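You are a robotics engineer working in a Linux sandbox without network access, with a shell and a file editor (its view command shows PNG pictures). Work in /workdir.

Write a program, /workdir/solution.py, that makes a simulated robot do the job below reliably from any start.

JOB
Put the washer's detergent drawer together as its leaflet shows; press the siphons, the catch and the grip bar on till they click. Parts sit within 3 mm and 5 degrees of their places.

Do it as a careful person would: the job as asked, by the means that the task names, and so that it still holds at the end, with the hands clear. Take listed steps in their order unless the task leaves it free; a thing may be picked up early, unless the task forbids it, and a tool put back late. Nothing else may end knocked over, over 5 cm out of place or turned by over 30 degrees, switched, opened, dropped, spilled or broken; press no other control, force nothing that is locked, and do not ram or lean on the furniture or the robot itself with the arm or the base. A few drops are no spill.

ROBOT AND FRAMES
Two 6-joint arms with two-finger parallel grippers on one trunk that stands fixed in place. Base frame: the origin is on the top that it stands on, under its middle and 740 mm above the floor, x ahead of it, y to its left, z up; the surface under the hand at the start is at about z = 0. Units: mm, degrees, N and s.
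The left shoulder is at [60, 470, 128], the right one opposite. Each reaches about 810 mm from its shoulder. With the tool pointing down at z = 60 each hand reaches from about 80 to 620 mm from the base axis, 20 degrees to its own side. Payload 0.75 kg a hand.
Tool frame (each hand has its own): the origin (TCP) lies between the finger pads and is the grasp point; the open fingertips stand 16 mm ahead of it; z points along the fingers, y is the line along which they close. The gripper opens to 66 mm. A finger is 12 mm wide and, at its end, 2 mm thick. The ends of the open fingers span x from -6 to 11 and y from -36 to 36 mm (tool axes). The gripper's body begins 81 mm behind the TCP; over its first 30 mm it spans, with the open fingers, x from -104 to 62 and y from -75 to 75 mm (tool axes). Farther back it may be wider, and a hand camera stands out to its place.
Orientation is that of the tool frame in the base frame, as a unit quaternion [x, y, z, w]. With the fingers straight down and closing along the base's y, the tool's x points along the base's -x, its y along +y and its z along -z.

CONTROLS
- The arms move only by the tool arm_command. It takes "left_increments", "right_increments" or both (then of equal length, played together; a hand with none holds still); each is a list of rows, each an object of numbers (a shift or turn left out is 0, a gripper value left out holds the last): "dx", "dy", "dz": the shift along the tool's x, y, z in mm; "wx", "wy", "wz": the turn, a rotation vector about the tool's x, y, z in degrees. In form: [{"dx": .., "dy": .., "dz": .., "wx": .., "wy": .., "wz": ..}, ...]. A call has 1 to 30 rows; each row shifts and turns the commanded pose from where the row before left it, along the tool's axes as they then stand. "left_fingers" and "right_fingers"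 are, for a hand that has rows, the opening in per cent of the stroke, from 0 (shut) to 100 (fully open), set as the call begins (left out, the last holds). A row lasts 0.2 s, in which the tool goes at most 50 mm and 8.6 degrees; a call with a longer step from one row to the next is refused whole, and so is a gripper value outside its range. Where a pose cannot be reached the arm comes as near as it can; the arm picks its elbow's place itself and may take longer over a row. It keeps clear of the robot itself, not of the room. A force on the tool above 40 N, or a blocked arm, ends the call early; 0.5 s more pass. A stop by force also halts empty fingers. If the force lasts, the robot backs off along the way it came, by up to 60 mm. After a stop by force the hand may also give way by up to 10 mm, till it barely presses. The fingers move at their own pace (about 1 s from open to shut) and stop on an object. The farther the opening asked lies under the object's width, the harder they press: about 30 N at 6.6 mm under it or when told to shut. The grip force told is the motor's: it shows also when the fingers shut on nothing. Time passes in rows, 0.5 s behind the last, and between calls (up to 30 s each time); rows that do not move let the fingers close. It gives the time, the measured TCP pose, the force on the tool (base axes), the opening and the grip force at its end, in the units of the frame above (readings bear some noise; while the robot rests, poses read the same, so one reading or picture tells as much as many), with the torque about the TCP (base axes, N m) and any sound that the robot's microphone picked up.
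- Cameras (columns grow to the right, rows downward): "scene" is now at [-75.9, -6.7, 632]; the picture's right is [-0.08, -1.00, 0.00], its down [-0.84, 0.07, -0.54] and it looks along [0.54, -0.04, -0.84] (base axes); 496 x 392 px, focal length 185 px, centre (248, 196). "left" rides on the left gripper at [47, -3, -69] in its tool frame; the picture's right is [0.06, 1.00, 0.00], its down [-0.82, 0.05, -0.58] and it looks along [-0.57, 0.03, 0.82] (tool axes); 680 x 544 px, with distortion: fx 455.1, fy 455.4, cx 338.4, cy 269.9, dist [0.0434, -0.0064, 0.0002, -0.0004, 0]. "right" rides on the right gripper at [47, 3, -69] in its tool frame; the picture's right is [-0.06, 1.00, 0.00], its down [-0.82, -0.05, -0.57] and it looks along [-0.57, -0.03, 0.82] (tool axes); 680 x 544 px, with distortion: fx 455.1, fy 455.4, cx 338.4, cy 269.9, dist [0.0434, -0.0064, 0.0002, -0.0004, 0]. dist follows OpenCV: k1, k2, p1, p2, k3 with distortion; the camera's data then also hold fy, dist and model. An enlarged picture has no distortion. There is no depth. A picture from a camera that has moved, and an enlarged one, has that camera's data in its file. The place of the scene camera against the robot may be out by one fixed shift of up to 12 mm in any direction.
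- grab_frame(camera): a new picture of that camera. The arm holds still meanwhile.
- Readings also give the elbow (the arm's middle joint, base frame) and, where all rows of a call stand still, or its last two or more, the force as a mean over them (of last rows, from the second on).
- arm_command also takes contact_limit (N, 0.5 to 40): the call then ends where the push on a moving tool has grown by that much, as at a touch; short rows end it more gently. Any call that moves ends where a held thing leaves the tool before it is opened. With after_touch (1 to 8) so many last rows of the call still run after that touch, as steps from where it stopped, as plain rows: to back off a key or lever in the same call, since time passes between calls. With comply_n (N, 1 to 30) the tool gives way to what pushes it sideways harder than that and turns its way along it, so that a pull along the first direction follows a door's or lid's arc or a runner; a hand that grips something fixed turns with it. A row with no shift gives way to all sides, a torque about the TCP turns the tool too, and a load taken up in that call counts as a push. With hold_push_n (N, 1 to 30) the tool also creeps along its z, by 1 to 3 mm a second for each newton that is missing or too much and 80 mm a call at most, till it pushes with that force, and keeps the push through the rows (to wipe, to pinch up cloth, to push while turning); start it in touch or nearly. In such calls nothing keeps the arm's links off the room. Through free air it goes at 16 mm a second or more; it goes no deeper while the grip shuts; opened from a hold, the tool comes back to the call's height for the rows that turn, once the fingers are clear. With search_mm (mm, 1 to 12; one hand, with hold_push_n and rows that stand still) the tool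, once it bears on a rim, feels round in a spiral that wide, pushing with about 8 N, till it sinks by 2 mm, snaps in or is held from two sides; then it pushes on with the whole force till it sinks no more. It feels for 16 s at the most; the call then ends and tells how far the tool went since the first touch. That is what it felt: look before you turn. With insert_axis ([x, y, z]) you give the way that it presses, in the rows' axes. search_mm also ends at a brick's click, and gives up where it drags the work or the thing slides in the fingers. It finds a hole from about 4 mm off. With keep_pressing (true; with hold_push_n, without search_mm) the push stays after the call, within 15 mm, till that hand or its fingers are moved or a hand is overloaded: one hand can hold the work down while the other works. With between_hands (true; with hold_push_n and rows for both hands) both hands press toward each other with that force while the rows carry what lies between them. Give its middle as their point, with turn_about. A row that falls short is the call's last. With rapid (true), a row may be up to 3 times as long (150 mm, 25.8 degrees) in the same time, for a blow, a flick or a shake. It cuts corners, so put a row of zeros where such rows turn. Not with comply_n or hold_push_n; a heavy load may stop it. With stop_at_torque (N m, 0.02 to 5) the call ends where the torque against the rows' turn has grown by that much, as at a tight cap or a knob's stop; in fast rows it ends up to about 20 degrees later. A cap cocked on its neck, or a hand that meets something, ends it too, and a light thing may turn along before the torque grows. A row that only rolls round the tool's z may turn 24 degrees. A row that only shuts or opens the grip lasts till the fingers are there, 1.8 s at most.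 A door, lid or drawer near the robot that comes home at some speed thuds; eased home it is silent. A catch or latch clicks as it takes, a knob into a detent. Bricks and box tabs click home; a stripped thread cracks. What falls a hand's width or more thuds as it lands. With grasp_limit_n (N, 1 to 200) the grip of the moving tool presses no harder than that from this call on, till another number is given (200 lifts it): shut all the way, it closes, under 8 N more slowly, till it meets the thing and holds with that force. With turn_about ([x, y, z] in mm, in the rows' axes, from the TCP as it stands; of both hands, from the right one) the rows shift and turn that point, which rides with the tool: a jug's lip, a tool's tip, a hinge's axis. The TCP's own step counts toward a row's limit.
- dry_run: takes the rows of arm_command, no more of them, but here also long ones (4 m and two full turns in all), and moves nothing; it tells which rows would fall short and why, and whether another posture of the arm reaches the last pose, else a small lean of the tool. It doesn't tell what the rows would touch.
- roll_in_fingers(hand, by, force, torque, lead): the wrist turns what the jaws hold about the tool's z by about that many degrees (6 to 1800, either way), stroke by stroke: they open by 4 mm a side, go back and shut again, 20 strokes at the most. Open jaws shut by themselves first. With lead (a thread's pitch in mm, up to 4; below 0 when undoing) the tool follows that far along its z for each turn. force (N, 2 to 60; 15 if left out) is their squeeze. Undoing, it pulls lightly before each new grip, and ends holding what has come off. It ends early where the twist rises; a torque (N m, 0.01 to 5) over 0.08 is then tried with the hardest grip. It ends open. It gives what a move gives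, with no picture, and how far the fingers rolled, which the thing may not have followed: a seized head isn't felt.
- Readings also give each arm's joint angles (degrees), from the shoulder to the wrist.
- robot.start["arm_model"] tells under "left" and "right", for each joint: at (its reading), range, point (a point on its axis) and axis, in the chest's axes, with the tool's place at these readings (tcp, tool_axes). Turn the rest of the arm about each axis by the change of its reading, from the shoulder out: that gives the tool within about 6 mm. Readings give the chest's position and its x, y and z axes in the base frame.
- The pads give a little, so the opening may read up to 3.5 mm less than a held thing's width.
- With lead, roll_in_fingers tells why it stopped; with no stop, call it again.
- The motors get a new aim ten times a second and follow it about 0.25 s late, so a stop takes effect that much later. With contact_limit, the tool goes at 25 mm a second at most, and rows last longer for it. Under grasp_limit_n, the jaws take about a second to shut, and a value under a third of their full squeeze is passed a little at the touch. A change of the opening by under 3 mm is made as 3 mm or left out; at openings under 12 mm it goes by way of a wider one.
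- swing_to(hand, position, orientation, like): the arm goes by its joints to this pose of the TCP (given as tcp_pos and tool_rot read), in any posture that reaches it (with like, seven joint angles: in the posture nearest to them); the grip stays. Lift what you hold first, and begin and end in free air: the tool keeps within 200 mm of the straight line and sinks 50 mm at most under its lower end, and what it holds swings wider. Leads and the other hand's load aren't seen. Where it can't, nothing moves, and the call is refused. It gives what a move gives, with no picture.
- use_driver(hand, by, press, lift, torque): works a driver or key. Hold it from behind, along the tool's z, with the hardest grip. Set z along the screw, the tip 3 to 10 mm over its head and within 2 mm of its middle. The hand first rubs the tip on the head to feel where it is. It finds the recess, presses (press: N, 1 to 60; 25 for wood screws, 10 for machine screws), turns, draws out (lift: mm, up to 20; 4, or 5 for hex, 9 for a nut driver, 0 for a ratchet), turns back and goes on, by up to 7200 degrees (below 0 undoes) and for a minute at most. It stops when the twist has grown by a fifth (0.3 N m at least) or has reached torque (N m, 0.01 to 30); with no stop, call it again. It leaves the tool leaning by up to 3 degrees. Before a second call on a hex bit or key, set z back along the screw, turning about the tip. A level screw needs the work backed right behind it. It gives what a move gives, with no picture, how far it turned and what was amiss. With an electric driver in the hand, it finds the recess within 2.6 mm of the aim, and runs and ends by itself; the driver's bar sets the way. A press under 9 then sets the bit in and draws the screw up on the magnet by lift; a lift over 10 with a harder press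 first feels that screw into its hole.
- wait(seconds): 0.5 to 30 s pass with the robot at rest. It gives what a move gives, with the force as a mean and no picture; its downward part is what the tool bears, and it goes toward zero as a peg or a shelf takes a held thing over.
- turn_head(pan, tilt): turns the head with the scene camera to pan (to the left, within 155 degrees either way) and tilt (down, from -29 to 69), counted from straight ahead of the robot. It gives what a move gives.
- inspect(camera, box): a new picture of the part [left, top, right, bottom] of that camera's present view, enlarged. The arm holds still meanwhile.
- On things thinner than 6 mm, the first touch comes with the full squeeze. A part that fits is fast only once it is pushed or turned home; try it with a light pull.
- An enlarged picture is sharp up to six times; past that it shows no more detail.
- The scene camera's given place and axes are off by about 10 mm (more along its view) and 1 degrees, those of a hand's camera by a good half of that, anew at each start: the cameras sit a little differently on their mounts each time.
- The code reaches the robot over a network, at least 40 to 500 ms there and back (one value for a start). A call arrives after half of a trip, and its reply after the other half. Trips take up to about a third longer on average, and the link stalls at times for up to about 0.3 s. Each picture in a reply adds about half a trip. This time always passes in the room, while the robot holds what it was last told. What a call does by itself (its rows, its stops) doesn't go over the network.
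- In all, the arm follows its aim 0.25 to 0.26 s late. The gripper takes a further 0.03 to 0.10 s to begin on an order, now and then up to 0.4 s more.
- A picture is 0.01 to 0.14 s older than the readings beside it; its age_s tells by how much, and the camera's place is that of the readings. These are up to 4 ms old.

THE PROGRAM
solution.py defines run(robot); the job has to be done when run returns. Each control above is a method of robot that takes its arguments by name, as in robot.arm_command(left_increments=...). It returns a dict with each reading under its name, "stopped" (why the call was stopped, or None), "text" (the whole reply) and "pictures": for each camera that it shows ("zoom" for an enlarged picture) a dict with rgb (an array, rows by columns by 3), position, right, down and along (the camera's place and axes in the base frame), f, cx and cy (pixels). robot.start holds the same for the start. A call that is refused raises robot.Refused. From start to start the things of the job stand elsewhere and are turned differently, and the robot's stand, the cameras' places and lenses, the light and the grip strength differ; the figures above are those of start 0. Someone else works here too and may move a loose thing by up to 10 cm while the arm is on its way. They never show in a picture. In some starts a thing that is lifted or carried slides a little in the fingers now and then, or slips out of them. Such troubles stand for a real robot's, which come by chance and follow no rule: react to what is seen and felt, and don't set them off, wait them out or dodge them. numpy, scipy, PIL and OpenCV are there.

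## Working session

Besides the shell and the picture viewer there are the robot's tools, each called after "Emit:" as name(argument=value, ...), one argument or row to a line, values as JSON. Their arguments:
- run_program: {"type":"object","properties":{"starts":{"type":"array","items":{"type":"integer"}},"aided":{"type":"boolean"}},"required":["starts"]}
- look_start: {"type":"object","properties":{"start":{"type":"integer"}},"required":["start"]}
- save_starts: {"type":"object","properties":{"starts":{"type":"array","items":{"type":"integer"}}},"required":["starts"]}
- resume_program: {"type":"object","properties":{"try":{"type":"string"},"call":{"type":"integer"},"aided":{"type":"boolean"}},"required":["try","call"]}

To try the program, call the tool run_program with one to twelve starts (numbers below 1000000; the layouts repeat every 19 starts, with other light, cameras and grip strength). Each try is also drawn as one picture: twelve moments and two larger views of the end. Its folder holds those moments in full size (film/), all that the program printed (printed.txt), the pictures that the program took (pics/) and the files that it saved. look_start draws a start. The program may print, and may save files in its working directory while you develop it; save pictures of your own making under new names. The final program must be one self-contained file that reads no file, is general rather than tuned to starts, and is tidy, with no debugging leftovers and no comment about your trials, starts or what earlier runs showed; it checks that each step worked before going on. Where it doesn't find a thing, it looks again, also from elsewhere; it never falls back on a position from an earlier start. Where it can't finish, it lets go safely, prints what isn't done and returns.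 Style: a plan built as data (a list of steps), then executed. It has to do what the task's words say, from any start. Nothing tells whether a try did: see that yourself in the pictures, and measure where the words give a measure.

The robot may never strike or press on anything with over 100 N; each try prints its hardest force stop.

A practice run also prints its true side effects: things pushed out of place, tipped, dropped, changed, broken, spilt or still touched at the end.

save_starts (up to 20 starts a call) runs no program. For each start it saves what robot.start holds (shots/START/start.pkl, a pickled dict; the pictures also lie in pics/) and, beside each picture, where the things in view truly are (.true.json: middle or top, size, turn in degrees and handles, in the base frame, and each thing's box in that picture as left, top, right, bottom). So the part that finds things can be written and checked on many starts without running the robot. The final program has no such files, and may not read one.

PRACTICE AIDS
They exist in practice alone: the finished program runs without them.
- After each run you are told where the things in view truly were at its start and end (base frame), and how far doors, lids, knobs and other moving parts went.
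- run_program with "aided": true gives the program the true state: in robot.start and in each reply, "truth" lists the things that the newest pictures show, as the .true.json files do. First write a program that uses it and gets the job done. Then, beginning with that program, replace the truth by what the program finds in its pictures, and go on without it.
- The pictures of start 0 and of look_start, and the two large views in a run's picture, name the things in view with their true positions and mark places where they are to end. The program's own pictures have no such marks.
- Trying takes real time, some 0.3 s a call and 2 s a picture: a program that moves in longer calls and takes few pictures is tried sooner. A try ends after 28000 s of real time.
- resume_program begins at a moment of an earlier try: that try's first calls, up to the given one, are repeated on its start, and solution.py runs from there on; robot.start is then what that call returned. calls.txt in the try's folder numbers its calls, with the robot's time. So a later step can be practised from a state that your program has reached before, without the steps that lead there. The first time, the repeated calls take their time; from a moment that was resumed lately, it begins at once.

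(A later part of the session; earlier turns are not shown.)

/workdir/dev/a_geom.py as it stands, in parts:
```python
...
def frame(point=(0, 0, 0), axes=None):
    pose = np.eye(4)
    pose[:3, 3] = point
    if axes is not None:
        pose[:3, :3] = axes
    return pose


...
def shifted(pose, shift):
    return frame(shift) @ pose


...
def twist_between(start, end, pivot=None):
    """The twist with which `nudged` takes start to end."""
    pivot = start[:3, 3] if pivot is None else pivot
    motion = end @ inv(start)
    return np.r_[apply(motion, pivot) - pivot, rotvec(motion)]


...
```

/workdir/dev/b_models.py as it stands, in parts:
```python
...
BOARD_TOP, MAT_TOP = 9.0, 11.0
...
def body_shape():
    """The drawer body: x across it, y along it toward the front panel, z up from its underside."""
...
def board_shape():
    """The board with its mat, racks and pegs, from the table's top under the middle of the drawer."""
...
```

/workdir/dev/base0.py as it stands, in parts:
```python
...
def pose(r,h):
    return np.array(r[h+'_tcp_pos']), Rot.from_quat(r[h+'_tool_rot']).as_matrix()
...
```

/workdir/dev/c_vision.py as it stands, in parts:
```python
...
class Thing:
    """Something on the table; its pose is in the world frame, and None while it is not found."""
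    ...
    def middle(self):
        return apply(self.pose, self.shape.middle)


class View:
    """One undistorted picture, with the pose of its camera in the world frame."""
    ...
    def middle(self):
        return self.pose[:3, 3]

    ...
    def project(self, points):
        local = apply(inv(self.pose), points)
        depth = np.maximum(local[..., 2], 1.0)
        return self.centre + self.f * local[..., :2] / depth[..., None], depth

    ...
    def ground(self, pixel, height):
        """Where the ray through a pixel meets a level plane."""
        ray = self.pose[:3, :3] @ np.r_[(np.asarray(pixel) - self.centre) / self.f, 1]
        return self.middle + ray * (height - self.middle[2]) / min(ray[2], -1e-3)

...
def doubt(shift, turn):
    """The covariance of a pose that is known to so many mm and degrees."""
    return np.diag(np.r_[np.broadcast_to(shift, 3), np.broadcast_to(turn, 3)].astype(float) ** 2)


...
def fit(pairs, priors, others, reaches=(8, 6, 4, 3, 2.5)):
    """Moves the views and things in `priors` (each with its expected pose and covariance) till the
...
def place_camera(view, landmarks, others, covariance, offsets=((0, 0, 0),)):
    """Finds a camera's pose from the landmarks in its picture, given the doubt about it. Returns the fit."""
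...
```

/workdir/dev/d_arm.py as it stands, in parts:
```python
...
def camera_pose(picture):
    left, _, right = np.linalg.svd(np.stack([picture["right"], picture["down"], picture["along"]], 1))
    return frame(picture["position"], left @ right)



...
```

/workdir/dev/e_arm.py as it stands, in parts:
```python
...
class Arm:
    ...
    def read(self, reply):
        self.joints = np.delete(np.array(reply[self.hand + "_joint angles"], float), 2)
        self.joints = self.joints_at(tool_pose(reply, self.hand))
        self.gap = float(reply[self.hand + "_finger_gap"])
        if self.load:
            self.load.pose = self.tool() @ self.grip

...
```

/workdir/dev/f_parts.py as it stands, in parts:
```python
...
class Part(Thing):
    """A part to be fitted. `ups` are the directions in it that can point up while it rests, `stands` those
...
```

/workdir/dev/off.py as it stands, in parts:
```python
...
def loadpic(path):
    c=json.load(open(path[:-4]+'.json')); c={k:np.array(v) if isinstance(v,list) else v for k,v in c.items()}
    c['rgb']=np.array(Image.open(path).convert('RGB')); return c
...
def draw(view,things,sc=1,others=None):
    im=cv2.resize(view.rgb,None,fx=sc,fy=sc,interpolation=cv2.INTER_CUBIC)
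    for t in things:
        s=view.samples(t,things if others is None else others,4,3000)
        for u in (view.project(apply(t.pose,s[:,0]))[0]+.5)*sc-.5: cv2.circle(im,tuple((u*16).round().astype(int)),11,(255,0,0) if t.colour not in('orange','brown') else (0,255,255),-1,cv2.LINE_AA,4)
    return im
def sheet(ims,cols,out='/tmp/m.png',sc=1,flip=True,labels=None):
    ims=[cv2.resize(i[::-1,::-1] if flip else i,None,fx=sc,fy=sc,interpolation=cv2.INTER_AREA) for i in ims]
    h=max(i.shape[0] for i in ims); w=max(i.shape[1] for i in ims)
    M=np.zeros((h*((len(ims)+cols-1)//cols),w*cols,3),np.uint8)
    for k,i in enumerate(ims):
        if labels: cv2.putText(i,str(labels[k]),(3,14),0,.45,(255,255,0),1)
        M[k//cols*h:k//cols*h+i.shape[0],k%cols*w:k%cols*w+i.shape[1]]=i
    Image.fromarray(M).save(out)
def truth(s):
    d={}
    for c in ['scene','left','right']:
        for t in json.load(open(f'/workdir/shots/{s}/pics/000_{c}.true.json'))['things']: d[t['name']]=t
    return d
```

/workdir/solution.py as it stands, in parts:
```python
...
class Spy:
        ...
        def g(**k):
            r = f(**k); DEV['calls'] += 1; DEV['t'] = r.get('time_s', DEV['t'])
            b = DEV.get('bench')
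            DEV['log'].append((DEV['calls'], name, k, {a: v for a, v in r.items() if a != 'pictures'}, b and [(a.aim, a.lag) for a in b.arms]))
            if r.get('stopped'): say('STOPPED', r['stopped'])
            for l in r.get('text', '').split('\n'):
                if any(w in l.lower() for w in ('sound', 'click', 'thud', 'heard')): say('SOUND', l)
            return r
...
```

```bash
cd /workdir; cat dev/devtail.txt; echo -----; cat /tmp/step.txt; echo -----; cat /tmp/x7.txt | tail -20; echo ----; cat /tmp/x5.txt | tail -20; cat dev/mk.sh; cat dev/off.py; cat dev/mont.py; cat dev/jl.py
```

```text
# ======== DEV ========
import pickle, time, sys, os, io, traceback
np.set_printoptions(precision=2, suppress=True, linewidth=200)
cv2.setNumThreads(1)
DEV = {'calls': 0, 'log': [], 'n': 0, 'f': None, 't': 0.0}
def say(*a):
    if DEV['f'] is None: DEV['f'] = open('dev.txt', 'w')
    print('[%d %.0fs]' % (DEV['calls'], DEV['t']), *a, file=DEV['f'], flush=True)
def fmt(v):
    if isinstance(v, (float, np.floating)): return '%.2f' % v
    if isinstance(v, np.ndarray): return '[' + ' '.join('%.1f' % x if abs(x) > 5 else '%.2f' % x for x in v.ravel()) + ']'
    if isinstance(v, (list, tuple)): return '(' + ' '.join(fmt(x) for x in v) + ')'
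    return str(v)
def note(tag, view=None, things=(), **k):
    if view is not None:
        DEV['n'] += 1; tag = 'v%03d_%s' % (DEV['n'], tag)
        im = view.rgb.copy()
        for t in things:
            s = view.samples(t, DEV['bench'].things, 4, 2500)
            for u in view.project(apply(t.pose, s[:, 0]))[0]:
                cv2.circle(im, tuple((u * 16).round().astype(int)), 9, (255, 0, 0) if t.colour not in ('orange', 'brown') else (0, 255, 255), -1, cv2.LINE_AA, 4)
        cv2.imwrite(tag + '.jpg', im[::-1, ::-1, ::-1], [cv2.IMWRITE_JPEG_QUALITY, 88])
    say(tag, ' '.join('%s=%s' % (a, fmt(b)) for a, b in k.items()))
class Spy:
    def __init__(s, robot): s.r = robot; s.start = robot.start; s.Refused = robot.Refused
    def __getattr__(s, name):
        f = getattr(s.r, name)
        def g(**k):
            r = f(**k); DEV['calls'] += 1; DEV['t'] = r.get('time_s', DEV['t'])
            b = DEV.get('bench')
            DEV['log'].append((DEV['calls'], name, k, {a: v for a, v in r.items() if a != 'pictures'}, b and [(a.aim, a.lag) for a in b.arms]))
            if r.get('stopped'): say('STOPPED', r['stopped'])
            for l in r.get('text', '').split('\n'):
                if any(w in l.lower() for w in ('sound', 'click', 'thud', 'heard')): say('SOUND', l)
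            return r
        return g
class Pick(pickle.Pickler):
    def persistent_id(s, o):
        if isinstance(o, Spy): return 'robot'
        if isinstance(o, type) and globals().get(o.__name__) is o and o.__name__ in OWN: return 'class ' + o.__name__
    def reducer_override(s, o):
        if isinstance(o, View): o.forget()
        if type(o).__name__ in OWN and not isinstance(o, type): return blank, (type(o).__name__,), o.__dict__
        return NotImplemented
OWN = [n for n, v in list(globals().items()) if isinstance(v, type) and v.__module__ == __name__ and n not in ('Spy', 'Pick')]
def blank(name): return object.__new__(globals()[name])
Pick.persistent_id = lambda s, o: 'robot' if isinstance(o, Spy) else 'blank' if o is blank else None
class Unpick(pickle.Unpickler):
    def persistent_load(s, p): return blank if p == 'blank' else DEV['robot']
def checkpoint(bench, tag):
    say('CHECKPOINT', tag, 'call', DEV['calls'], 'cpu %.0f' % time.process_time())
    with open('ck_%s.pkl' % tag, 'wb') as f: Pick(f).dump((bench, DEV['calls'], DEV['n']))
    pickle.dump(DEV['log'], open('log.pkl', 'wb'))
def restore(path):
    bench, DEV['calls'], DEV['n'] = Unpick(open(path, 'rb')).load()
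    fresh = make_parts()
    for n, p in bench.parts.items():
        for a in ('grasps', 'ups', 'turns', 'shape'): setattr(p, a, getattr(fresh[n], a))
    DEV['bench'] = bench
    return bench
_init = Bench.__init__
def _spy_init(s, robot): _init(s, robot); DEV['bench'] = s
Bench.__init__ = _spy_init
def run(robot):
    DEV['robot'] = robot = Spy(robot)
    try: dev_run(robot)
    except Exception: say(traceback.format_exc()); print(traceback.format_exc()[-700:])
    pickle.dump(DEV['log'], open('log.pkl', 'wb'))
-----
def do_step(b, step):
    say('STEP', step.part)
    f = Fitting(b, step, fetch(b, step)); f.insert(); arm = f.arm
    if step.clicks:
        checkpoint(b, 'in_' + step.part.replace(' ', '_'))
        if f.height > 11: f.feel(f.height - 8, swaying(0.8, 12))
        for n in range(14):
            r = f.feel(2, swaying(0, 3))
            say('press h %.1f' % f.height, 'F', r[arm.hand + '_wrist_force'], [k for k in r if k not in ('text',) and 'left' not in k and 'right' not in k] if n == 0 else '')
            if 'click' in r['text'] or r[arm.hand + '_wrist_force'][2] > 32: say(r['text'][-300:]); break
        f.see()
        arm.follow([arm.joints], 0)
    else:
        f.lower()
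    let_go(arm, f.way.opening)
    f.check()
    b.move(arm, arm.home)
    checkpoint(b, step.part.replace(' ', '_'))
-----
    say('STEP', step.part)
    f = Fitting(b, step, fetch(b, step)); f.insert(); arm = f.arm
    if step.clicks:
        checkpoint(b, 'in_' + step.part.replace(' ', '_'))
        if f.height > 11: f.feel(f.height - 8, swaying(0.8, 12))
        for n in range(14):
            r = f.feel(2, swaying(0, 3))
            say('press h %.1f' % f.height, 'F', r[arm.hand + '_wrist_force'], [k for k in r if k not in ('text',) and 'left' not in k and 'right' not in k] if n == 0 else '')
            if 'click' in r['text'] or r[arm.hand + '_wrist_force'][2] > 32: say(r['text'][-300:]); break
        f.see()
        arm.follow([arm.joints], 0)
    else:
        f.lower()
    let_go(arm, f.way.opening)
    f.check()
    b.move(arm, arm.home)
    checkpoint(b, step.part.replace(' ', '_'))
def dev_run(robot):
    b = Bench(robot); b.survey(); checkpoint(b, 'survey')
    for step in PLAN: do_step(b, step)
----
    f = Fitting(b, step, fetch(b, step)); f.insert(); arm = f.arm
    if step.clicks:
        checkpoint(b, 'in_' + step.part.replace(' ', '_'))
        if f.height > 11: f.feel(f.height - 8, swaying(0.8, 12))
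        for n in range(14):
            r = f.feel(2, swaying(0, 3))
            say('press h %.1f' % f.height, 'F', r[arm.hand + '_wrist_force'], [k for k in r if k not in ('text',) and 'left' not in k and 'right' not in k] if n == 0 else '')
            if 'click' in r['text'] or r[arm.hand + '_wrist_force'][2] > 32: say(r['text'][-300:]); break
        f.see()
        arm.follow([arm.joints], 0)
    else:
        f.lower()
    let_go(arm, f.way.opening)
    f.check()
    b.move(arm, arm.home)
    checkpoint(b, step.part.replace(' ', '_'))
def dev_run(robot):
    b = restore(f'/workdir/runs/022_start{START}/ck_survey.pkl')
    for step in PLAN: do_step(b, step)
START=0
#!/bin/bash
# usage: mk.sh experiment_file
cd /workdir; { echo "import os; os.environ['OPENBLAS_NUM_THREADS']='1'"; cat dev/[a-z]_*.py | sed 's/^def run(robot)/def real_run(robot)/'; cat dev/devtail.txt; cat $1; } > solution.py; python3 -c "import ast;ast.parse(open('/workdir/solution.py').read())"
# offline helpers
import json,glob,sys,pickle,time,os
from PIL import Image
for f in sorted(glob.glob('/workdir/dev/[a-z]_*.py')): exec(compile(open(f).read(),f,'exec'))
np.set_printoptions(precision=2,suppress=True,linewidth=200)
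def loadpic(path):
    c=json.load(open(path[:-4]+'.json')); c={k:np.array(v) if isinstance(v,list) else v for k,v in c.items()}
    c['rgb']=np.array(Image.open(path).convert('RGB')); return c
def startmount(s,h):
    d=pickle.load(open(f'/workdir/shots/{s}/start.pkl','rb')); return inv(tool_pose(d,h))@camera_pose(d['pictures'][h])
def own_screens(M,gap=66,m=4): return [Screen(apply(inv(M),p),m) for p in hand_pieces(gap)[:4]]
def draw(view,things,sc=1,others=None):
    im=cv2.resize(view.rgb,None,fx=sc,fy=sc,interpolation=cv2.INTER_CUBIC)
    for t in things:
        s=view.samples(t,things if others is None else others,4,3000)
        for u in (view.project(apply(t.pose,s[:,0]))[0]+.5)*sc-.5: cv2.circle(im,tuple((u*16).round().astype(int)),11,(255,0,0) if t.colour not in('orange','brown') else (0,255,255),-1,cv2.LINE_AA,4)
    return im
def sheet(ims,cols,out='/tmp/m.png',sc=1,flip=True,labels=None):
    ims=[cv2.resize(i[::-1,::-1] if flip else i,None,fx=sc,fy=sc,interpolation=cv2.INTER_AREA) for i in ims]
    h=max(i.shape[0] for i in ims); w=max(i.shape[1] for i in ims)
    M=np.zeros((h*((len(ims)+cols-1)//cols),w*cols,3),np.uint8)
    for k,i in enumerate(ims):
        if labels: cv2.putText(i,str(labels[k]),(3,14),0,.45,(255,255,0),1)
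        M[k//cols*h:k//cols*h+i.shape[0],k%cols*w:k%cols*w+i.shape[1]]=i
    Image.fromarray(M).save(out)
def truth(s):
    d={}
    for c in ['scene','left','right']:
        for t in json.load(open(f'/workdir/shots/{s}/pics/000_{c}.true.json'))['things']: d[t['name']]=t
    return d
import sys,glob
from PIL import Image, ImageDraw
# usage: mont.py out cols rot scale files...
out=sys.argv[1]; cols=int(sys.argv[2]); rot=int(sys.argv[3]); sc=float(sys.argv[4]); fs=sys.argv[5:]
ims=[Image.open(f).convert('RGB').rotate(rot) for f in fs]
ims=[i.resize((int(i.width*sc),int(i.height*sc)),Image.LANCZOS) for i in ims]
w=max(i.width for i in ims); h=max(i.height for i in ims)
M=Image.new('RGB',(w*cols,h*((len(ims)+cols-1)//cols)))
for k,i in enumerate(ims):
    ImageDraw.Draw(i).text((3,3),fs[k].split('/')[-1],fill=(255,255,0))
    M.paste(i,((k%cols)*w,(k//cols)*h))
M.save(out)
exec(open('/workdir/dev/off.py').read())
L=pickle.load(open(f'/workdir/runs/{sys.argv[1]}/log.pkl','rb')); hand=sys.argv[2]; k=list(SIDES).index(hand)
lo,hi=int(sys.argv[3]),int(sys.argv[4])
prev=None
f=lambda v,p=2:' '.join(f'%{p+4}.{p}f'%x for x in v)
for i,(n,name,args,r,st) in enumerate(L):
    if name!='arm_command' or hand+'_increments' not in args: continue
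    nxt=[e for e in L[i+1:] if e[4]]
    if not nxt: break
    aim,lag=nxt[0][4][k]; q=inverse(hand,tool_pose(r,hand))[0]
    if lo<=n<=hi: print(n,'%2d'%len(args[hand+'_increments']),'q',f(q,1),'| dq',f(q-prev if prev is not None else q*0),'| aim-q',f(aim-q),'| lag',f(st[k][1]),'| F',f(r[hand+'_wrist_force'],0))
    prev=q
```

```bash
cd /workdir; for s in 0 3; do echo == $s; tail -22 runs/027_start$s/dev.txt | cut -c1-220; done; echo == 2; tail -22 runs/027_start2/dev.txt | cut -c1-220; echo == 5; cat runs/027_start5/dev.txt | cut -c1-200
```

```text
== 0
[159 432s] v069_track score=0.81 moved=[0.00 0.08 0.53 0.16 0.01 -0.07]
[159 432s]   at miss=[-0.54 0.36 -0.19 -0.55 0.63 -0.18] pressed=9.41 force=3.90
[164 442s] sight score=0.78 off=[-0.01 0.01 0.05 0.00 0.00 -0.00] body=[0.20 -0.15 0.03]
[165 442s] sight score=0.54 off=[-0.10 -0.45 -0.40 -0.06 -0.01 -0.08] body=[0.00 0.00 0.00]
[165 442s] v070_badsight 
[165 442s] Traceback (most recent call last):
  File "solution.py", line 1998, in run
    try: dev_run(robot)
         ~~~~~~~^^^^^^^
  File "solution.py", line 2021, in dev_run
    for step in PLAN: do_step(b, step)
                      ~~~~~~~^^^^^^^^^
  File "solution.py", line 2016, in do_step
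    f.check()
    ~~~~~~~^^
  File "solution.py", line 1881, in check
    views = [self.sight(self.arm, slide=0.01), self.view]
             ~~~~~~~~~~^^^^^^^^^^^^^^^^^^^^^^
  File "solution.py", line 1778, in sight
    raise Setback("the drawer body isn't where it was")
<run_path>.Setback: the drawer body isn't where it was

== 3
[157 435s] sight score=0.77 off=[-0.00 0.00 0.01 0.00 0.00 -0.00] body=[-0.10 0.04 0.01]
[157 435s] v068_track score=0.82 moved=[0.10 -0.07 -0.02 0.19 0.11 -0.00]
[157 435s]   at miss=[-1.71 0.57 -0.34 -1.70 0.47 -0.53] pressed=11.57 force=3.40
[162 445s] sight score=0.54 off=[0.04 -0.02 -0.13 -0.01 -0.01 -0.00] body=[-3.98 -1.04 -0.85]
[162 445s] v069_badsight 
[162 445s] Traceback (most recent call last):
  File "solution.py", line 1998, in run
    try: dev_run(robot)
         ~~~~~~~^^^^^^^
  File "solution.py", line 2021, in dev_run
    for step in PLAN: do_step(b, step)
                      ~~~~~~~^^^^^^^^^
  File "solution.py", line 2016, in do_step
    f.check()
    ~~~~~~~^^
  File "solution.py", line 1880, in check
    self.view = self.sight(self.arm.mate, self.view)
                ~~~~~~~~~~^^^^^^^^^^^^^^^^^^^^^^^^^^
  File "solution.py", line 1778, in sight
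    raise Setback("the drawer body isn't where it was")
<run_path>.Setback: the drawer body isn't where it was

== 2
[144 358s] v073_locate score=0.59 moved=[-2.23 -0.04 1.25 -0.10 0.02 0.02] at=[-132.0 309.8 40.4] tilt=0.11
[146 364s] v074_fix score=0.86 off=[0.19 -0.25 0.53 -0.07 -0.02 -0.01]
[146 364s] v075_locate score=0.63 moved=[1.52 2.58 -1.49 1.10 0.45 -0.31] at=[-130.5 312.4 39.0] tilt=1.25
[148 370s] v076_fix score=0.84 off=[-0.41 0.18 -0.16 -0.09 -0.01 -0.05]
[148 370s] v077_locate score=0.59 moved=[0.81 -2.10 0.62 -1.21 -0.30 0.19] at=[-129.7 310.3 39.6] tilt=0.27
[148 370s] Traceback (most recent call last):
  File "solution.py", line 1998, in run
    try: dev_run(robot)
         ~~~~~~~^^^^^^^
  File "solution.py", line 2021, in dev_run
    for step in PLAN: do_step(b, step)
                      ~~~~~~~^^^^^^^^^
  File "solution.py", line 2003, in do_step
    f = Fitting(b, step, fetch(b, step)); f.insert(); arm = f.arm
                         ~~~~~^^^^^^^^^
  File "solution.py", line 1922, in fetch
    bench.locate(part)
    ~~~~~~~~~~~~^^^^^^
  File "solution.py", line 1521, in locate
    raise Setback(f"the {part.name} can't be made out")
<run_path>.Setback: the short divider can't be made out

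== 5
[13 30s] v001_fix score=0.37 off=[14.5 -4.28 -25.7 4.73 -10.6 -2.43]
[13 30s] v002_fix score=0.48 off=[-8.8 -15.0 -16.3 4.91 -16.9 -1.75]
[13 30s] v003_fix score=0.23 off=[-5.1 -3.43 -3.12 3.72 -13.4 -1.74]
[13 30s] Traceback (most recent call last):
  File "solution.py", line 1998, in run
    try: dev_run(robot)
         ~~~~~~~^^^^^^^
  File "solution.py", line 2020, in dev_run
    b = Bench(robot); b.survey(); checkpoint(b, 'survey')
                      ~~~~~~~~^^
  File "solution.py", line 1479, in survey
    self.calibrate(arm)
    ~~~~~~~~~~~~~~^^^^^
  File "solution.py", line 1451, in calibrate
    raise Setback(f"the {arm.hand} camera doesn't find the drawer body")
<run_path>.Setback: the left camera doesn't find the drawer body
```

View /workdir/start0/pics/000_scene.png

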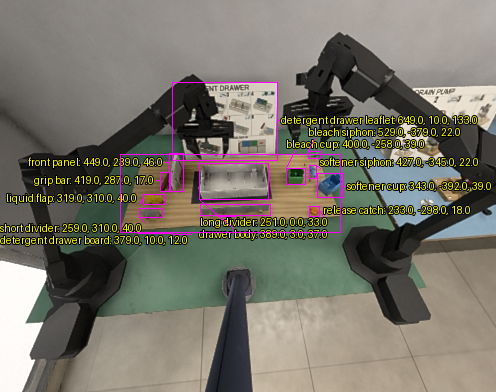

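```bash
cd /workdir; python3 dev/mont.py /tmp/m.png 3 0 0.75 runs/027_start0/v070_badsight.jpg runs/027_start3/v069_badsight.jpg runs/027_start2/v077_locate.jpg runs/027_start5/v001_fix.jpg runs/027_start5/v002_fix.jpg runs/027_start5/v003_fix.jpg
```

```text
(no output)
```

View /tmp/m.png

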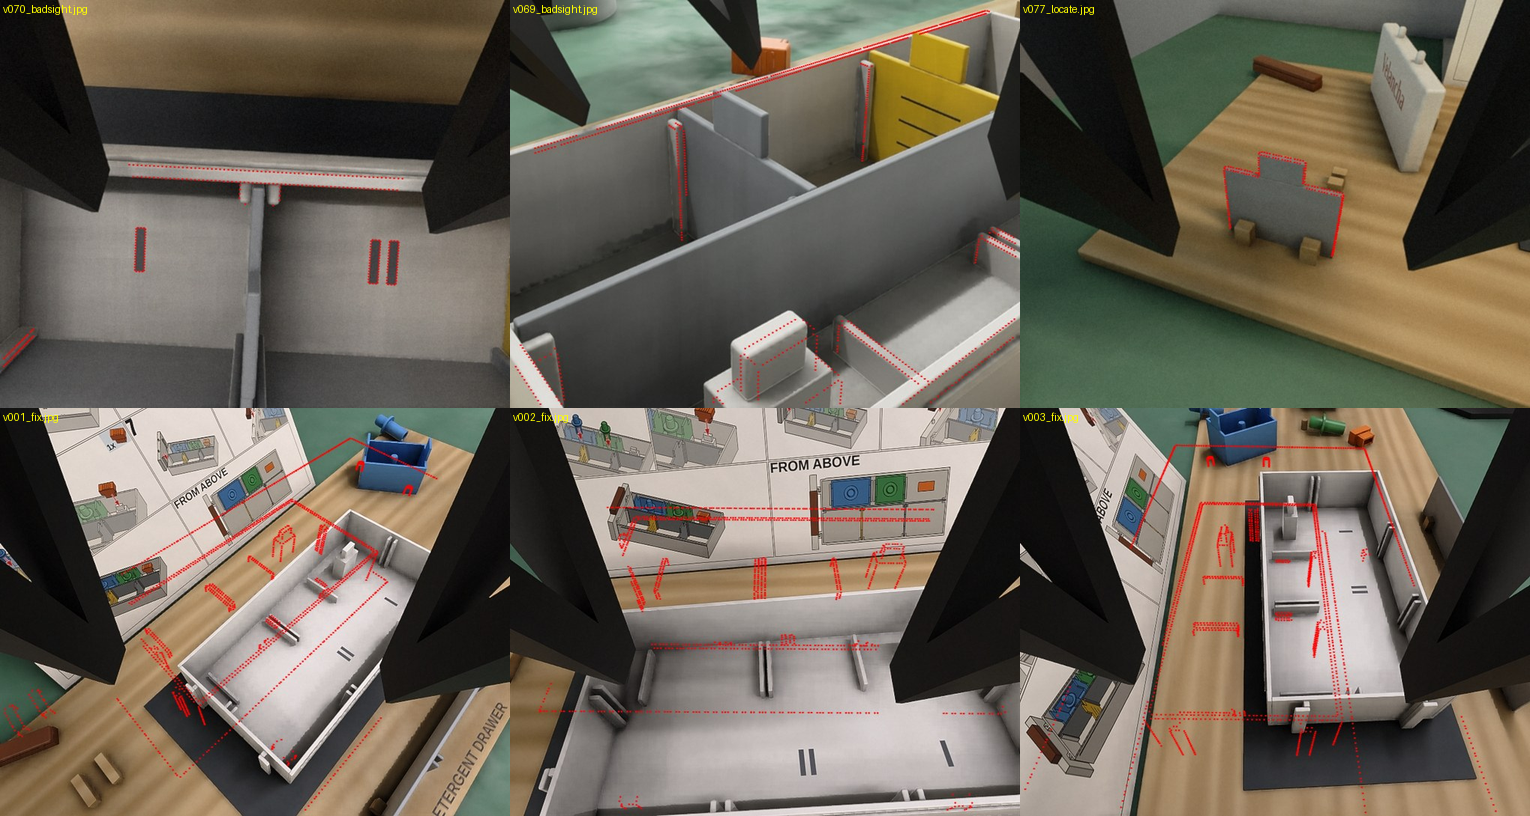

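```bash
cd /workdir; ls runs/027_start5/pics; cat > /tmp/bear.py <<'EOF'
exec(open('/workdir/dev/off.py').read())
import sys
ims=[]
for p in sorted(glob.glob('/workdir/runs/027_start*/pics/*_scene.png')):
    if '000_' in p: continue
    pic=loadpic(p)
    board=Thing("board", board_shape(), pose=np.eye(4)); body=Part("drawer body", body_shape(), "white", frame([0, 0, MAT_TOP]))
    view, told, lm, found = View(pic, None, [], np.ones(3)), camera_pose(pic), [board, body], []
    for place in itertools.product((300, 370, 440), (-80, 0, 80)):
        view.pose = shifted(told, -np.r_[place, 0])
        score = place_camera(view, lm, lm, doubt(35, 1.5)).score(view)
        px=view.project(body.middle)[0]; pose=view.pose; view.pose=told
        found.append((score, view.ground(px, body.middle[2])-body.middle, pose))
    found.sort(key=lambda e:-e[0])
    print(p.split('/')[3], [(round(s,2), g[:2].round()) for s,g,_ in found[:5]])
    view.pose=found[0][2]
    ims.append(draw(view,lm,2)[150:600,100:900])
sheet(ims,2,flip=False,sc=.9)
EOF
python3 /tmp/bear.py; python3 - <<'EOF'
import json
for s in (0,1,2,3,5,7):
    for t in json.load(open(f'/workdir/shots/{s}/pics/000_scene.true.json'))['things']:
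        if t['name']=='drawer body': print(s,t)
EOF
```

```text
000_left.json
000_left.png
000_right.json
000_right.png
000_scene.json
000_scene.png
009_scene.json
009_scene.png
011_zoom.json
011_zoom.png
014_zoom.json
014_zoom.png
017_zoom.json
017_zoom.png
027_start0 [(0.77, array([386.,  13.])), (0.77, array([386.,  13.])), (0.76, array([386.,  13.])), (0.76, array([386.,  13.])), (0.67, array([383.,  17.]))]
027_start1 [(0.73, array([403.,  13.])), (0.73, array([403.,  13.])), (0.73, array([404.,  13.])), (0.72, array([403.,  13.])), (0.65, array([386.,   1.]))]
027_start2 [(0.6, array([402.,   1.])), (0.6, array([402.,   2.])), (0.6, array([402.,   1.])), (0.52, array([401.,   2.])), (0.51, array([400.,   1.]))]
027_start3 [(0.72, array([384., -54.])), (0.72, array([384., -53.])), (0.69, array([384., -51.])), (0.65, array([385., -52.])), (0.61, array([378., -50.]))]
027_start5 [(0.61, array([471., -10.])), (0.6, array([471., -11.])), (0.6, array([468., -11.])), (0.6, array([469., -11.])), (0.6, array([468., -11.]))]
027_start7 [(0.6, array([349.,  12.])), (0.59, array([349.,   9.])), (0.58, array([349.,  11.])), (0.57, array([350.,  12.])), (0.57, array([350.,  13.]))]
0 {'name': 'drawer body', 'centre': [389.0, 3.0, 37.0], 'size': [267.0, 132.0, 52.0], 'yaw': -90.0, 'tilt': 0, 'foot_top_z': [11.0, 63.0], 'box': [199, 163, 268, 199]}
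1 {'name': 'drawer body', 'centre': [389.0, 4.0, 37.0], 'size': [267.0, 132.0, 52.0], 'yaw': -90.0, 'tilt': 0, 'foot_top_z': [11.0, 63.0], 'box': [198, 180, 275, 219]}
2 {'name': 'drawer body', 'centre': [389.0, 3.0, 37.0], 'size': [267.0, 132.0, 52.0], 'yaw': -90.0, 'tilt': 0, 'foot_top_z': [11.0, 63.0], 'box': [192, 143, 280, 189]}
3 {'name': 'drawer body', 'centre': [389.0, -47.0, 37.0], 'size': [267.0, 132.0, 52.0], 'yaw': -90.0, 'tilt': 0, 'foot_top_z': [11.0, 63.0], 'box': [203, 159, 299, 210]}
5 {'name': 'drawer body', 'centre': [389.0, 4.0, 37.0], 'size': [267.0, 132.0, 52.0], 'yaw': -90.0, 'tilt': 0, 'foot_top_z': [11.0, 63.0], 'box': [217, 198, 274, 226]}
7 {'name': 'drawer body', 'centre': [339.0, 4.0, 37.0], 'size': [267.0, 132.0, 52.0], 'yaw': -90.0, 'tilt': 0, 'foot_top_z': [11.0, 63.0], 'box': [231, 195, 274, 221]}
```

View /tmp/m.png

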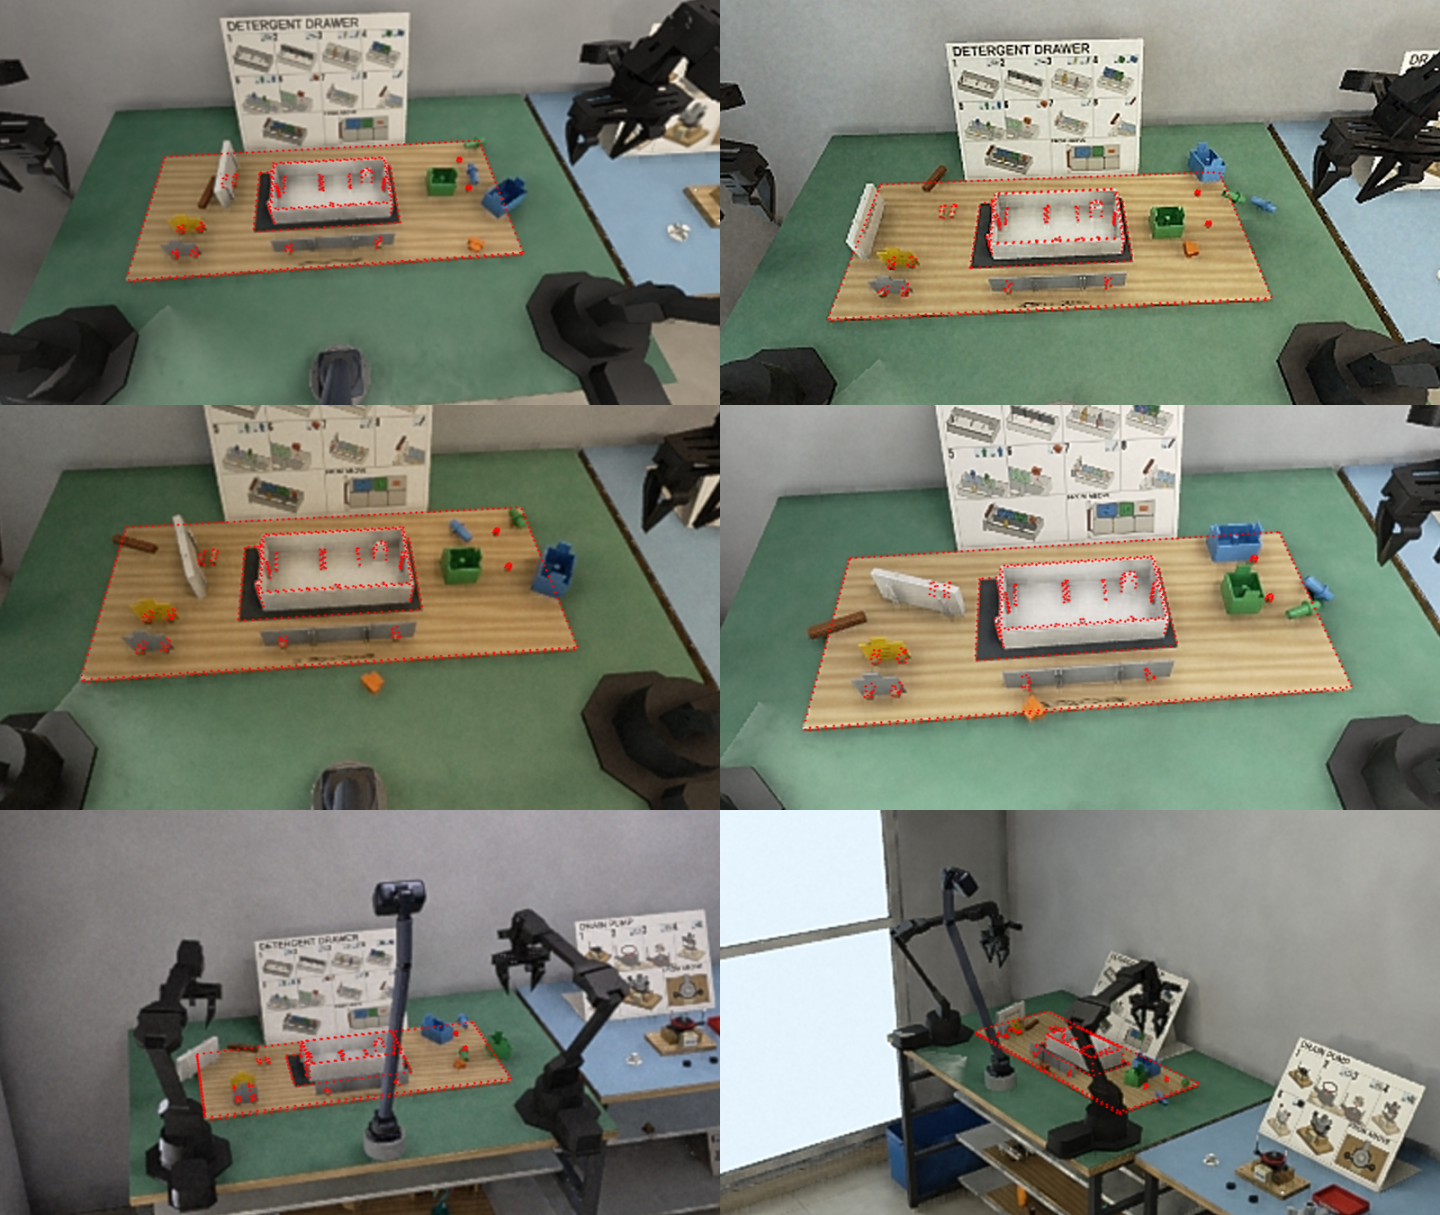

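```bash
cd /workdir; cat > /tmp/bear.py <<'EOF'
exec(open('/workdir/dev/off.py').read())
import sys
ps=[(int(p.split('start')[1].split('/')[0]),p) for p in sorted(glob.glob('/workdir/runs/02[27]_start*/pics/*_scene.png')) if '000_' not in p]+[(s,f'/workdir/shots/{s}/pics/000_scene.png') for s in range(19)]
for s,p in ps:
    pic=loadpic(p)
    board=Thing("board", board_shape(), pose=np.eye(4)); body=Part("drawer body", body_shape(), "white", frame([0, 0, MAT_TOP]))
    view, told, lm, found = View(pic, None, [], np.ones(3)), camera_pose(pic), [board, body], []
    for place in itertools.product((300, 370, 440), (-80, 0, 80)):
        view.pose = shifted(told, -np.r_[place, 0])
        score = place_camera(view, lm, lm, doubt(35, 1.5)).score(view)
        found.append((score, view.pose))
    sc,view.pose=max(found,key=lambda e:e[0])
    px=view.project(body.middle)[0]; pose=view.pose
    r=fit([(view,t) for t in lm],{view:(frame([*pose[:2,3],told[2,3]],told[:3,:3]),doubt((300,300,8),1))},lm,(4,3,3,2.5))
    new=told[:2,3]-view.pose[:2,3]; rot_=twist_between(told,view.pose)
    view.pose=told; old=(view.ground(px, body.middle[2])-body.middle)[:2]
    tr=np.array(truth(s%19)['drawer body']['centre'][:2])-[0,3.5]
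    print(s,'%.2f %.2f'%(sc,r.score(view)),'cam',told[:3,3].round(),'old',(old-tr).round(),'new',(new-tr).round(),rot_[2:].round(1))
EOF
python3 /tmp/bear.py
```

```text
0 0.77 0.76 cam [-76.  -7. 632.] old [-3. 14.] new [ 7. 11.] [ 7.2 -0.4 -0.3  0.1]
1 0.74 0.73 cam [-68.  -5. 641.] old [14. 12.] new [ 3. 11.] [-4.6 -0.   0.5 -0. ]
3 0.72 0.72 cam [-73.  -7. 635.] old [-5. -3.] new [9. 1.] [ 9.4  0.3 -0.4  0.2]
7 0.60 0.59 cam [-1532. -2420.  1353.] old [10. 12.] new [41.  7.] [ 0.  -0.1 -0.2 -0.4]
0 0.77 0.76 cam [-76.  -7. 632.] old [-3. 14.] new [ 7. 11.] [ 7.1 -0.4 -0.3  0.1]
1 0.73 0.73 cam [-68.  -5. 641.] old [14. 12.] new [ 4. 11.] [-4.7 -0.   0.4 -0. ]
2 0.60 0.61 cam [-78.  -6. 630.] old [13.  2.] new [ 0. -5.] [-15.   -0.2   0.   -0.5]
3 0.72 0.72 cam [-73.  -7. 635.] old [-5. -3.] new [9. 1.] [ 9.4  0.3 -0.4  0.3]
5 0.61 0.60 cam [-1874.   454.  1410.] old [ 82. -11.] new [-0.  8.] [-3.7  0.9  0.6 -0.4]
7 0.60 0.59 cam [-1532. -2420.  1353.] old [10. 12.] new [43.  6.] [-0.  -0.1 -0.3 -0.4]
0 0.75 0.74 cam [-76.  -7. 632.] old [-3. 14.] new [ 9. 11.] [ 6.  -0.4 -0.4  0.2]
1 0.70 0.69 cam [-68.  -5. 641.] old [14. 13.] new [ 6. 14.] [-6.   0.2  0.2  0.1]
2 0.66 0.66 cam [-78.  -6. 630.] old [13.  2.] new [ 1. -4.] [-15.3  -0.2   0.   -0.4]
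3 0.73 0.72 cam [-73.  -7. 635.] old [-5. -3.] new [11.  2.] [ 8.3  0.3 -0.5  0.3]
4 0.69 0.66 cam [-65.  -6. 644.] old [ 0. -5.] new [  5. -11.] [10.5  0.2  0.2 -1.1]
5 0.62 0.60 cam [-1874.   454.  1410.] old [ 83. -11.] new [41. 23.] [-4.6  1.2  0.2 -0. ]
6 0.73 0.72 cam [-78.   5. 630.] old [-29.   9.] new [2. 4.] [ 6.2  0.2 -1.6 -0.9]
7 0.63 0.61 cam [-1532. -2420.  1353.] old [12. 11.] new [15.  2.] [-0.3 -0.1 -0.  -0.1]
8 0.70 0.69 cam [-1510.   615.  1498.] old [ 32. -48.] new [ -5. -34.] [0.1 0.1 0.5 0.1]
9 0.62 0.60 cam [-1939.   548.  1250.] old [-22. -12.] new [71. 13.] [ 3.8  1.2 -1.   0.4]
10 0.60 0.60 cam [-75.   1. 632.] old [2. 1.] new [26.  0.] [15.3  0.3 -0.7 -0.5]
11 0.68 0.66 cam [-1719.   526.  1474.] old [40. 37.] new [19. 11.] [-5.5  0.   0.1 -0.8]
12 0.72 0.71 cam [-76.  -2. 631.] old [-6. -4.] new [11. -5.] [ 5.8  0.2 -0.7 -0.3]
13 0.65 0.65 cam [-1236.   647.  1495.] old [-40.  -5.] new [ 8. 11.] [-0.   0.6 -0.9  0.3]
14 0.61 0.61 cam [-234.  890. 1178.] old [-15.  31.] new [-11.   9.] [ 4.3 -0.4 -0.1 -0.3]
15 0.73 0.73 cam [-62.   9. 648.] old [-3. 11.] new [0. 2.] [ 4.   0.4 -0.  -1.7]
16 0.71 0.71 cam [-68. -10. 642.] old [29.  8.] new [3. 8.] [-22.4  -0.2   0.5   0.1]
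17 0.69 0.66 cam [-1882.   245.  1540.] old [ 48. -31.] new [37. -4.] [-4.4 -0.   0.1  0.7]
18 0.61 0.61 cam [-1755. -2198.  1546.] old [-31.  -6.] new [-10.  38.] [ 0.5  0.1 -0.4  0.4]
```

```bash
cd /workdir; grep -n "STEP liquid" -A200 runs/027_start7/dev.txt | grep -v "sight score" | cut -c1-190 | head -75
```

```text
60:[82 208s] STEP liquid flap
61-[84 213s] v040_fix score=0.89 off=[-0.16 -0.03 0.35 -0.05 0.05 -0.04]
62-[84 213s] v041_locate score=0.72 moved=[0.33 -0.06 -0.06 0.32 0.08 0.18] at=[-69.7 309.9 39.9] tilt=0.33
63-[86 220s] v042_fix score=0.83 off=[-0.55 0.19 -0.14 -0.15 -0.13 -0.03]
64-[86 220s] v043_locate score=0.67 moved=[-0.56 0.25 0.03 -0.08 0.08 -0.10] at=[-70.2 310.2 40.0] tilt=0.30
65-[86 220s] plan part=liquid flap hand=left final=True leans=(0.30 0.00) width=3 joints=[59.0 30.7 75.0 0.49 76.1 -118.6]
66-[89 231s] v044_fix score=0.82 off=[0.54 0.36 0.26 0.02 0.08 -0.01]
67-[89 231s] v045_pregrasp score=0.63 n=100 moved=[0.75 0.38 -0.11 -0.01 0.03 -0.02]
68-[93 241s] gripped gap=2.10 width=3 miss=[-0.66 0.10 0.26 -0.08 -0.11 0.17] after=[-0.47 -0.01 0.57 -0.08 0.05 0.17]
69-[94 243s] lifted gap=2.10
71-[99 259s] v046_track score=0.83 moved=[-2.45 4.66 -3.29 0.72 0.28 0.82]
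73-[101 261s] v047_track score=0.83 moved=[-0.21 0.36 -0.10 -0.13 0.06 0.15]
75-[104 265s] v048_track score=0.85 moved=[-0.20 -0.19 -0.10 -0.03 -0.01 -0.02]
76-[104 265s]   at miss=[-0.59 -0.20 -51.9 -0.60 -0.03 -52.0] pressed=1.35 force=0.00
78-[106 271s] v049_track score=0.85 moved=[0.17 0.14 0.01 -0.04 0.03 -0.09]
79-[106 271s]   at miss=[1.82 0.59 -47.8 1.81 0.80 -47.7] pressed=0.65 force=0.70
81-[108 278s] v050_track score=0.84 moved=[-0.11 -0.12 -0.21 0.07 0.00 -0.08]
82-[108 278s]   at miss=[0.76 0.25 -45.8 0.75 0.58 -45.7] pressed=2.36 force=0.90
84-[110 285s] v051_track score=0.84 moved=[0.20 0.04 0.15 0.08 -0.06 0.01]
85-[110 285s]   at miss=[0.70 -0.07 -42.6 0.70 -0.11 -42.7] pressed=2.66 force=2.10
87-[112 292s] v052_track score=0.84 moved=[-0.36 0.06 0.20 0.37 0.38 0.04]
88-[112 292s]   at miss=[0.46 0.72 -42.1 0.46 0.74 -41.9] pressed=5.33 force=8.10
90-[114 298s] v053_track score=0.83 moved=[-0.06 -0.04 -0.02 0.10 0.08 0.02]
91-[114 298s]   at miss=[0.44 0.13 -42.1 0.43 0.27 -41.9] pressed=6.52 force=1.00
93-[116 305s] v054_track score=0.84 moved=[-0.02 0.10 0.11 0.00 0.35 -0.15]
94-[116 305s]   at miss=[0.41 0.32 -42.2 0.42 0.24 -41.9] pressed=7.61 force=10.20
96-[118 312s] v055_track score=0.84 moved=[0.02 -0.09 0.13 -0.05 0.24 0.07]
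97-[118 312s]   at miss=[0.36 0.69 -42.2 0.36 0.80 -41.9] pressed=8.76 force=4.20
98-[118 312s] retry 
100-[120 314s] v056_track score=0.84 moved=[-0.24 -0.09 0.07 -0.19 -0.11 0.08]
101-[120 314s]   at miss=[1.11 -0.08 -60.7 1.12 -0.08 -60.0] pressed=-12.97 force=4.20
103-[123 318s] v057_track score=0.85 moved=[0.17 0.09 -0.04 -0.13 0.00 -0.10]
104-[123 318s]   at miss=[0.07 0.15 -53.8 0.06 0.40 -53.8] pressed=2.74 force=4.20
106-[125 325s] v058_track score=0.84 moved=[0.00 -0.09 -0.14 -0.09 0.10 0.01]
107-[125 325s]   at miss=[2.23 0.23 -49.6 2.22 0.50 -49.5] pressed=2.14 force=1.40
109-[127 332s] v059_track score=0.85 moved=[0.03 0.03 0.19 -0.06 0.01 -0.06]
110-[127 332s]   at miss=[-0.81 0.09 -48.8 -0.81 0.03 -48.9] pressed=4.77 force=-0.10
112-[129 338s] v060_track score=0.83 moved=[-0.12 -0.07 -0.04 0.05 -0.07 0.13]
113-[129 338s]   at miss=[1.26 0.07 -47.3 1.27 -0.29 -47.3] pressed=4.46 force=-2.20
115-[131 345s] v061_track score=0.85 moved=[0.19 0.06 -0.34 0.05 0.07 -0.03]
116-[131 345s]   at miss=[0.04 -0.26 -46.4 0.02 0.07 -46.6] pressed=7.49 force=2.00
118-[133 352s] v062_track score=0.84 moved=[-0.06 -0.29 0.04 -0.10 -0.03 0.01]
119-[133 352s]   at miss=[0.86 -0.15 -45.9 0.86 -0.22 -46.0] pressed=8.16 force=0.60
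121-[135 359s] v063_track score=0.84 moved=[-0.13 0.12 -0.05 0.09 0.04 -0.06]
122-[135 359s]   at miss=[-0.57 0.82 -45.7 -0.57 0.92 -45.8] pressed=9.20 force=1.70
124-[137 366s] v064_track score=0.84 moved=[-0.15 0.16 0.25 0.02 -0.10 0.01]
125-[137 366s]   at miss=[1.69 -0.03 -44.1 1.68 0.15 -44.1] pressed=8.45 force=-0.20
127-[139 372s] v065_track score=0.83 moved=[-0.15 0.22 -0.21 0.30 0.00 0.09]
128-[139 372s]   at miss=[0.29 0.06 -42.2 0.29 0.02 -42.0] pressed=10.18 force=8.70
130-[141 379s] v066_track score=0.83 moved=[0.13 0.31 0.16 0.55 0.13 0.07]
131-[141 379s]   at miss=[0.41 0.41 -42.0 0.42 0.30 -41.8] pressed=13.40 force=7.80
133-[143 386s] v067_track score=0.82 moved=[-0.15 0.09 0.12 0.32 0.51 -0.01]
134-[143 386s]   at miss=[0.46 0.89 -42.0 0.48 0.54 -41.8] pressed=14.43 force=9.70
136-[145 393s] v068_track score=0.84 moved=[0.10 -0.62 0.22 -0.60 0.16 -0.00]
137-[145 393s]   at miss=[0.24 1.16 -42.3 0.25 1.09 -42.0] pressed=15.64 force=7.50
139-[147 399s] v069_track score=0.84 moved=[-0.04 -0.13 0.11 -0.34 0.37 -0.14]
140-[147 399s]   at miss=[0.22 0.92 -42.4 0.20 1.27 -42.0] pressed=16.76 force=8.20
141-[147 399s] retry 
143-[149 402s] v070_track score=0.85 moved=[-0.27 0.03 0.38 -0.25 -0.04 0.14]
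144-[149 402s]   at miss=[1.39 0.51 -64.0 1.38 0.81 -63.2] pressed=-10.09 force=8.20
146-[152 407s] v071_track score=0.84 moved=[0.21 0.27 -0.57 -0.02 0.09 -0.14]
147-[152 407s]   at miss=[1.33 -0.57 -54.0 1.34 -0.61 -53.8] pressed=11.15 force=8.20
149-[154 413s] v072_track score=0.85 moved=[0.05 0.02 0.04 -0.01 -0.03 -0.05]
150-[154 413s]   at miss=[1.19 0.68 -49.7 1.19 0.68 -49.7] pressed=10.37 force=0.90
152-[156 420s] v073_track score=0.85 moved=[0.01 -0.01 -0.15 0.00 -0.04 -0.05]
153-[156 420s]   at miss=[1.22 -1.18 -43.8 1.23 -1.26 -43.6] pressed=8.03 force=2.30
155-[158 427s] v074_track score=0.83 moved=[-0.33 0.13 0.05 0.33 0.09 0.03]
156-[158 427s]   at miss=[0.39 0.98 -42.1 0.39 1.00 -41.9] pressed=9.76 force=1.80
158-[160 434s] v075_track score=0.84 moved=[-0.07 0.04 0.07 0.25 0.31 0.10]
159-[160 434s]   at miss=[0.38 1.07 -42.1 0.38 1.14 -41.8] pressed=13.22 force=10.80
161-[162 440s] v076_track score=0.84 moved=[0.23 -0.34 0.09 -0.43 0.17 -0.11]
162-[162 440s]   at miss=[0.36 1.05 -42.3 0.35 1.26 -41.9] pressed=14.41 force=9.60
164-[164 447s] v077_track score=0.84 moved=[-0.15 -0.11 0.05 -0.21 0.33 -0.17]
165-[164 447s]   at miss=[0.51 -0.03 -42.2 0.50 0.24 -41.9] pressed=15.50 force=7.30
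167-[166 454s] v078_track score=0.83 moved=[-0.03 0.10 0.10 0.11 0.32 0.05]
```

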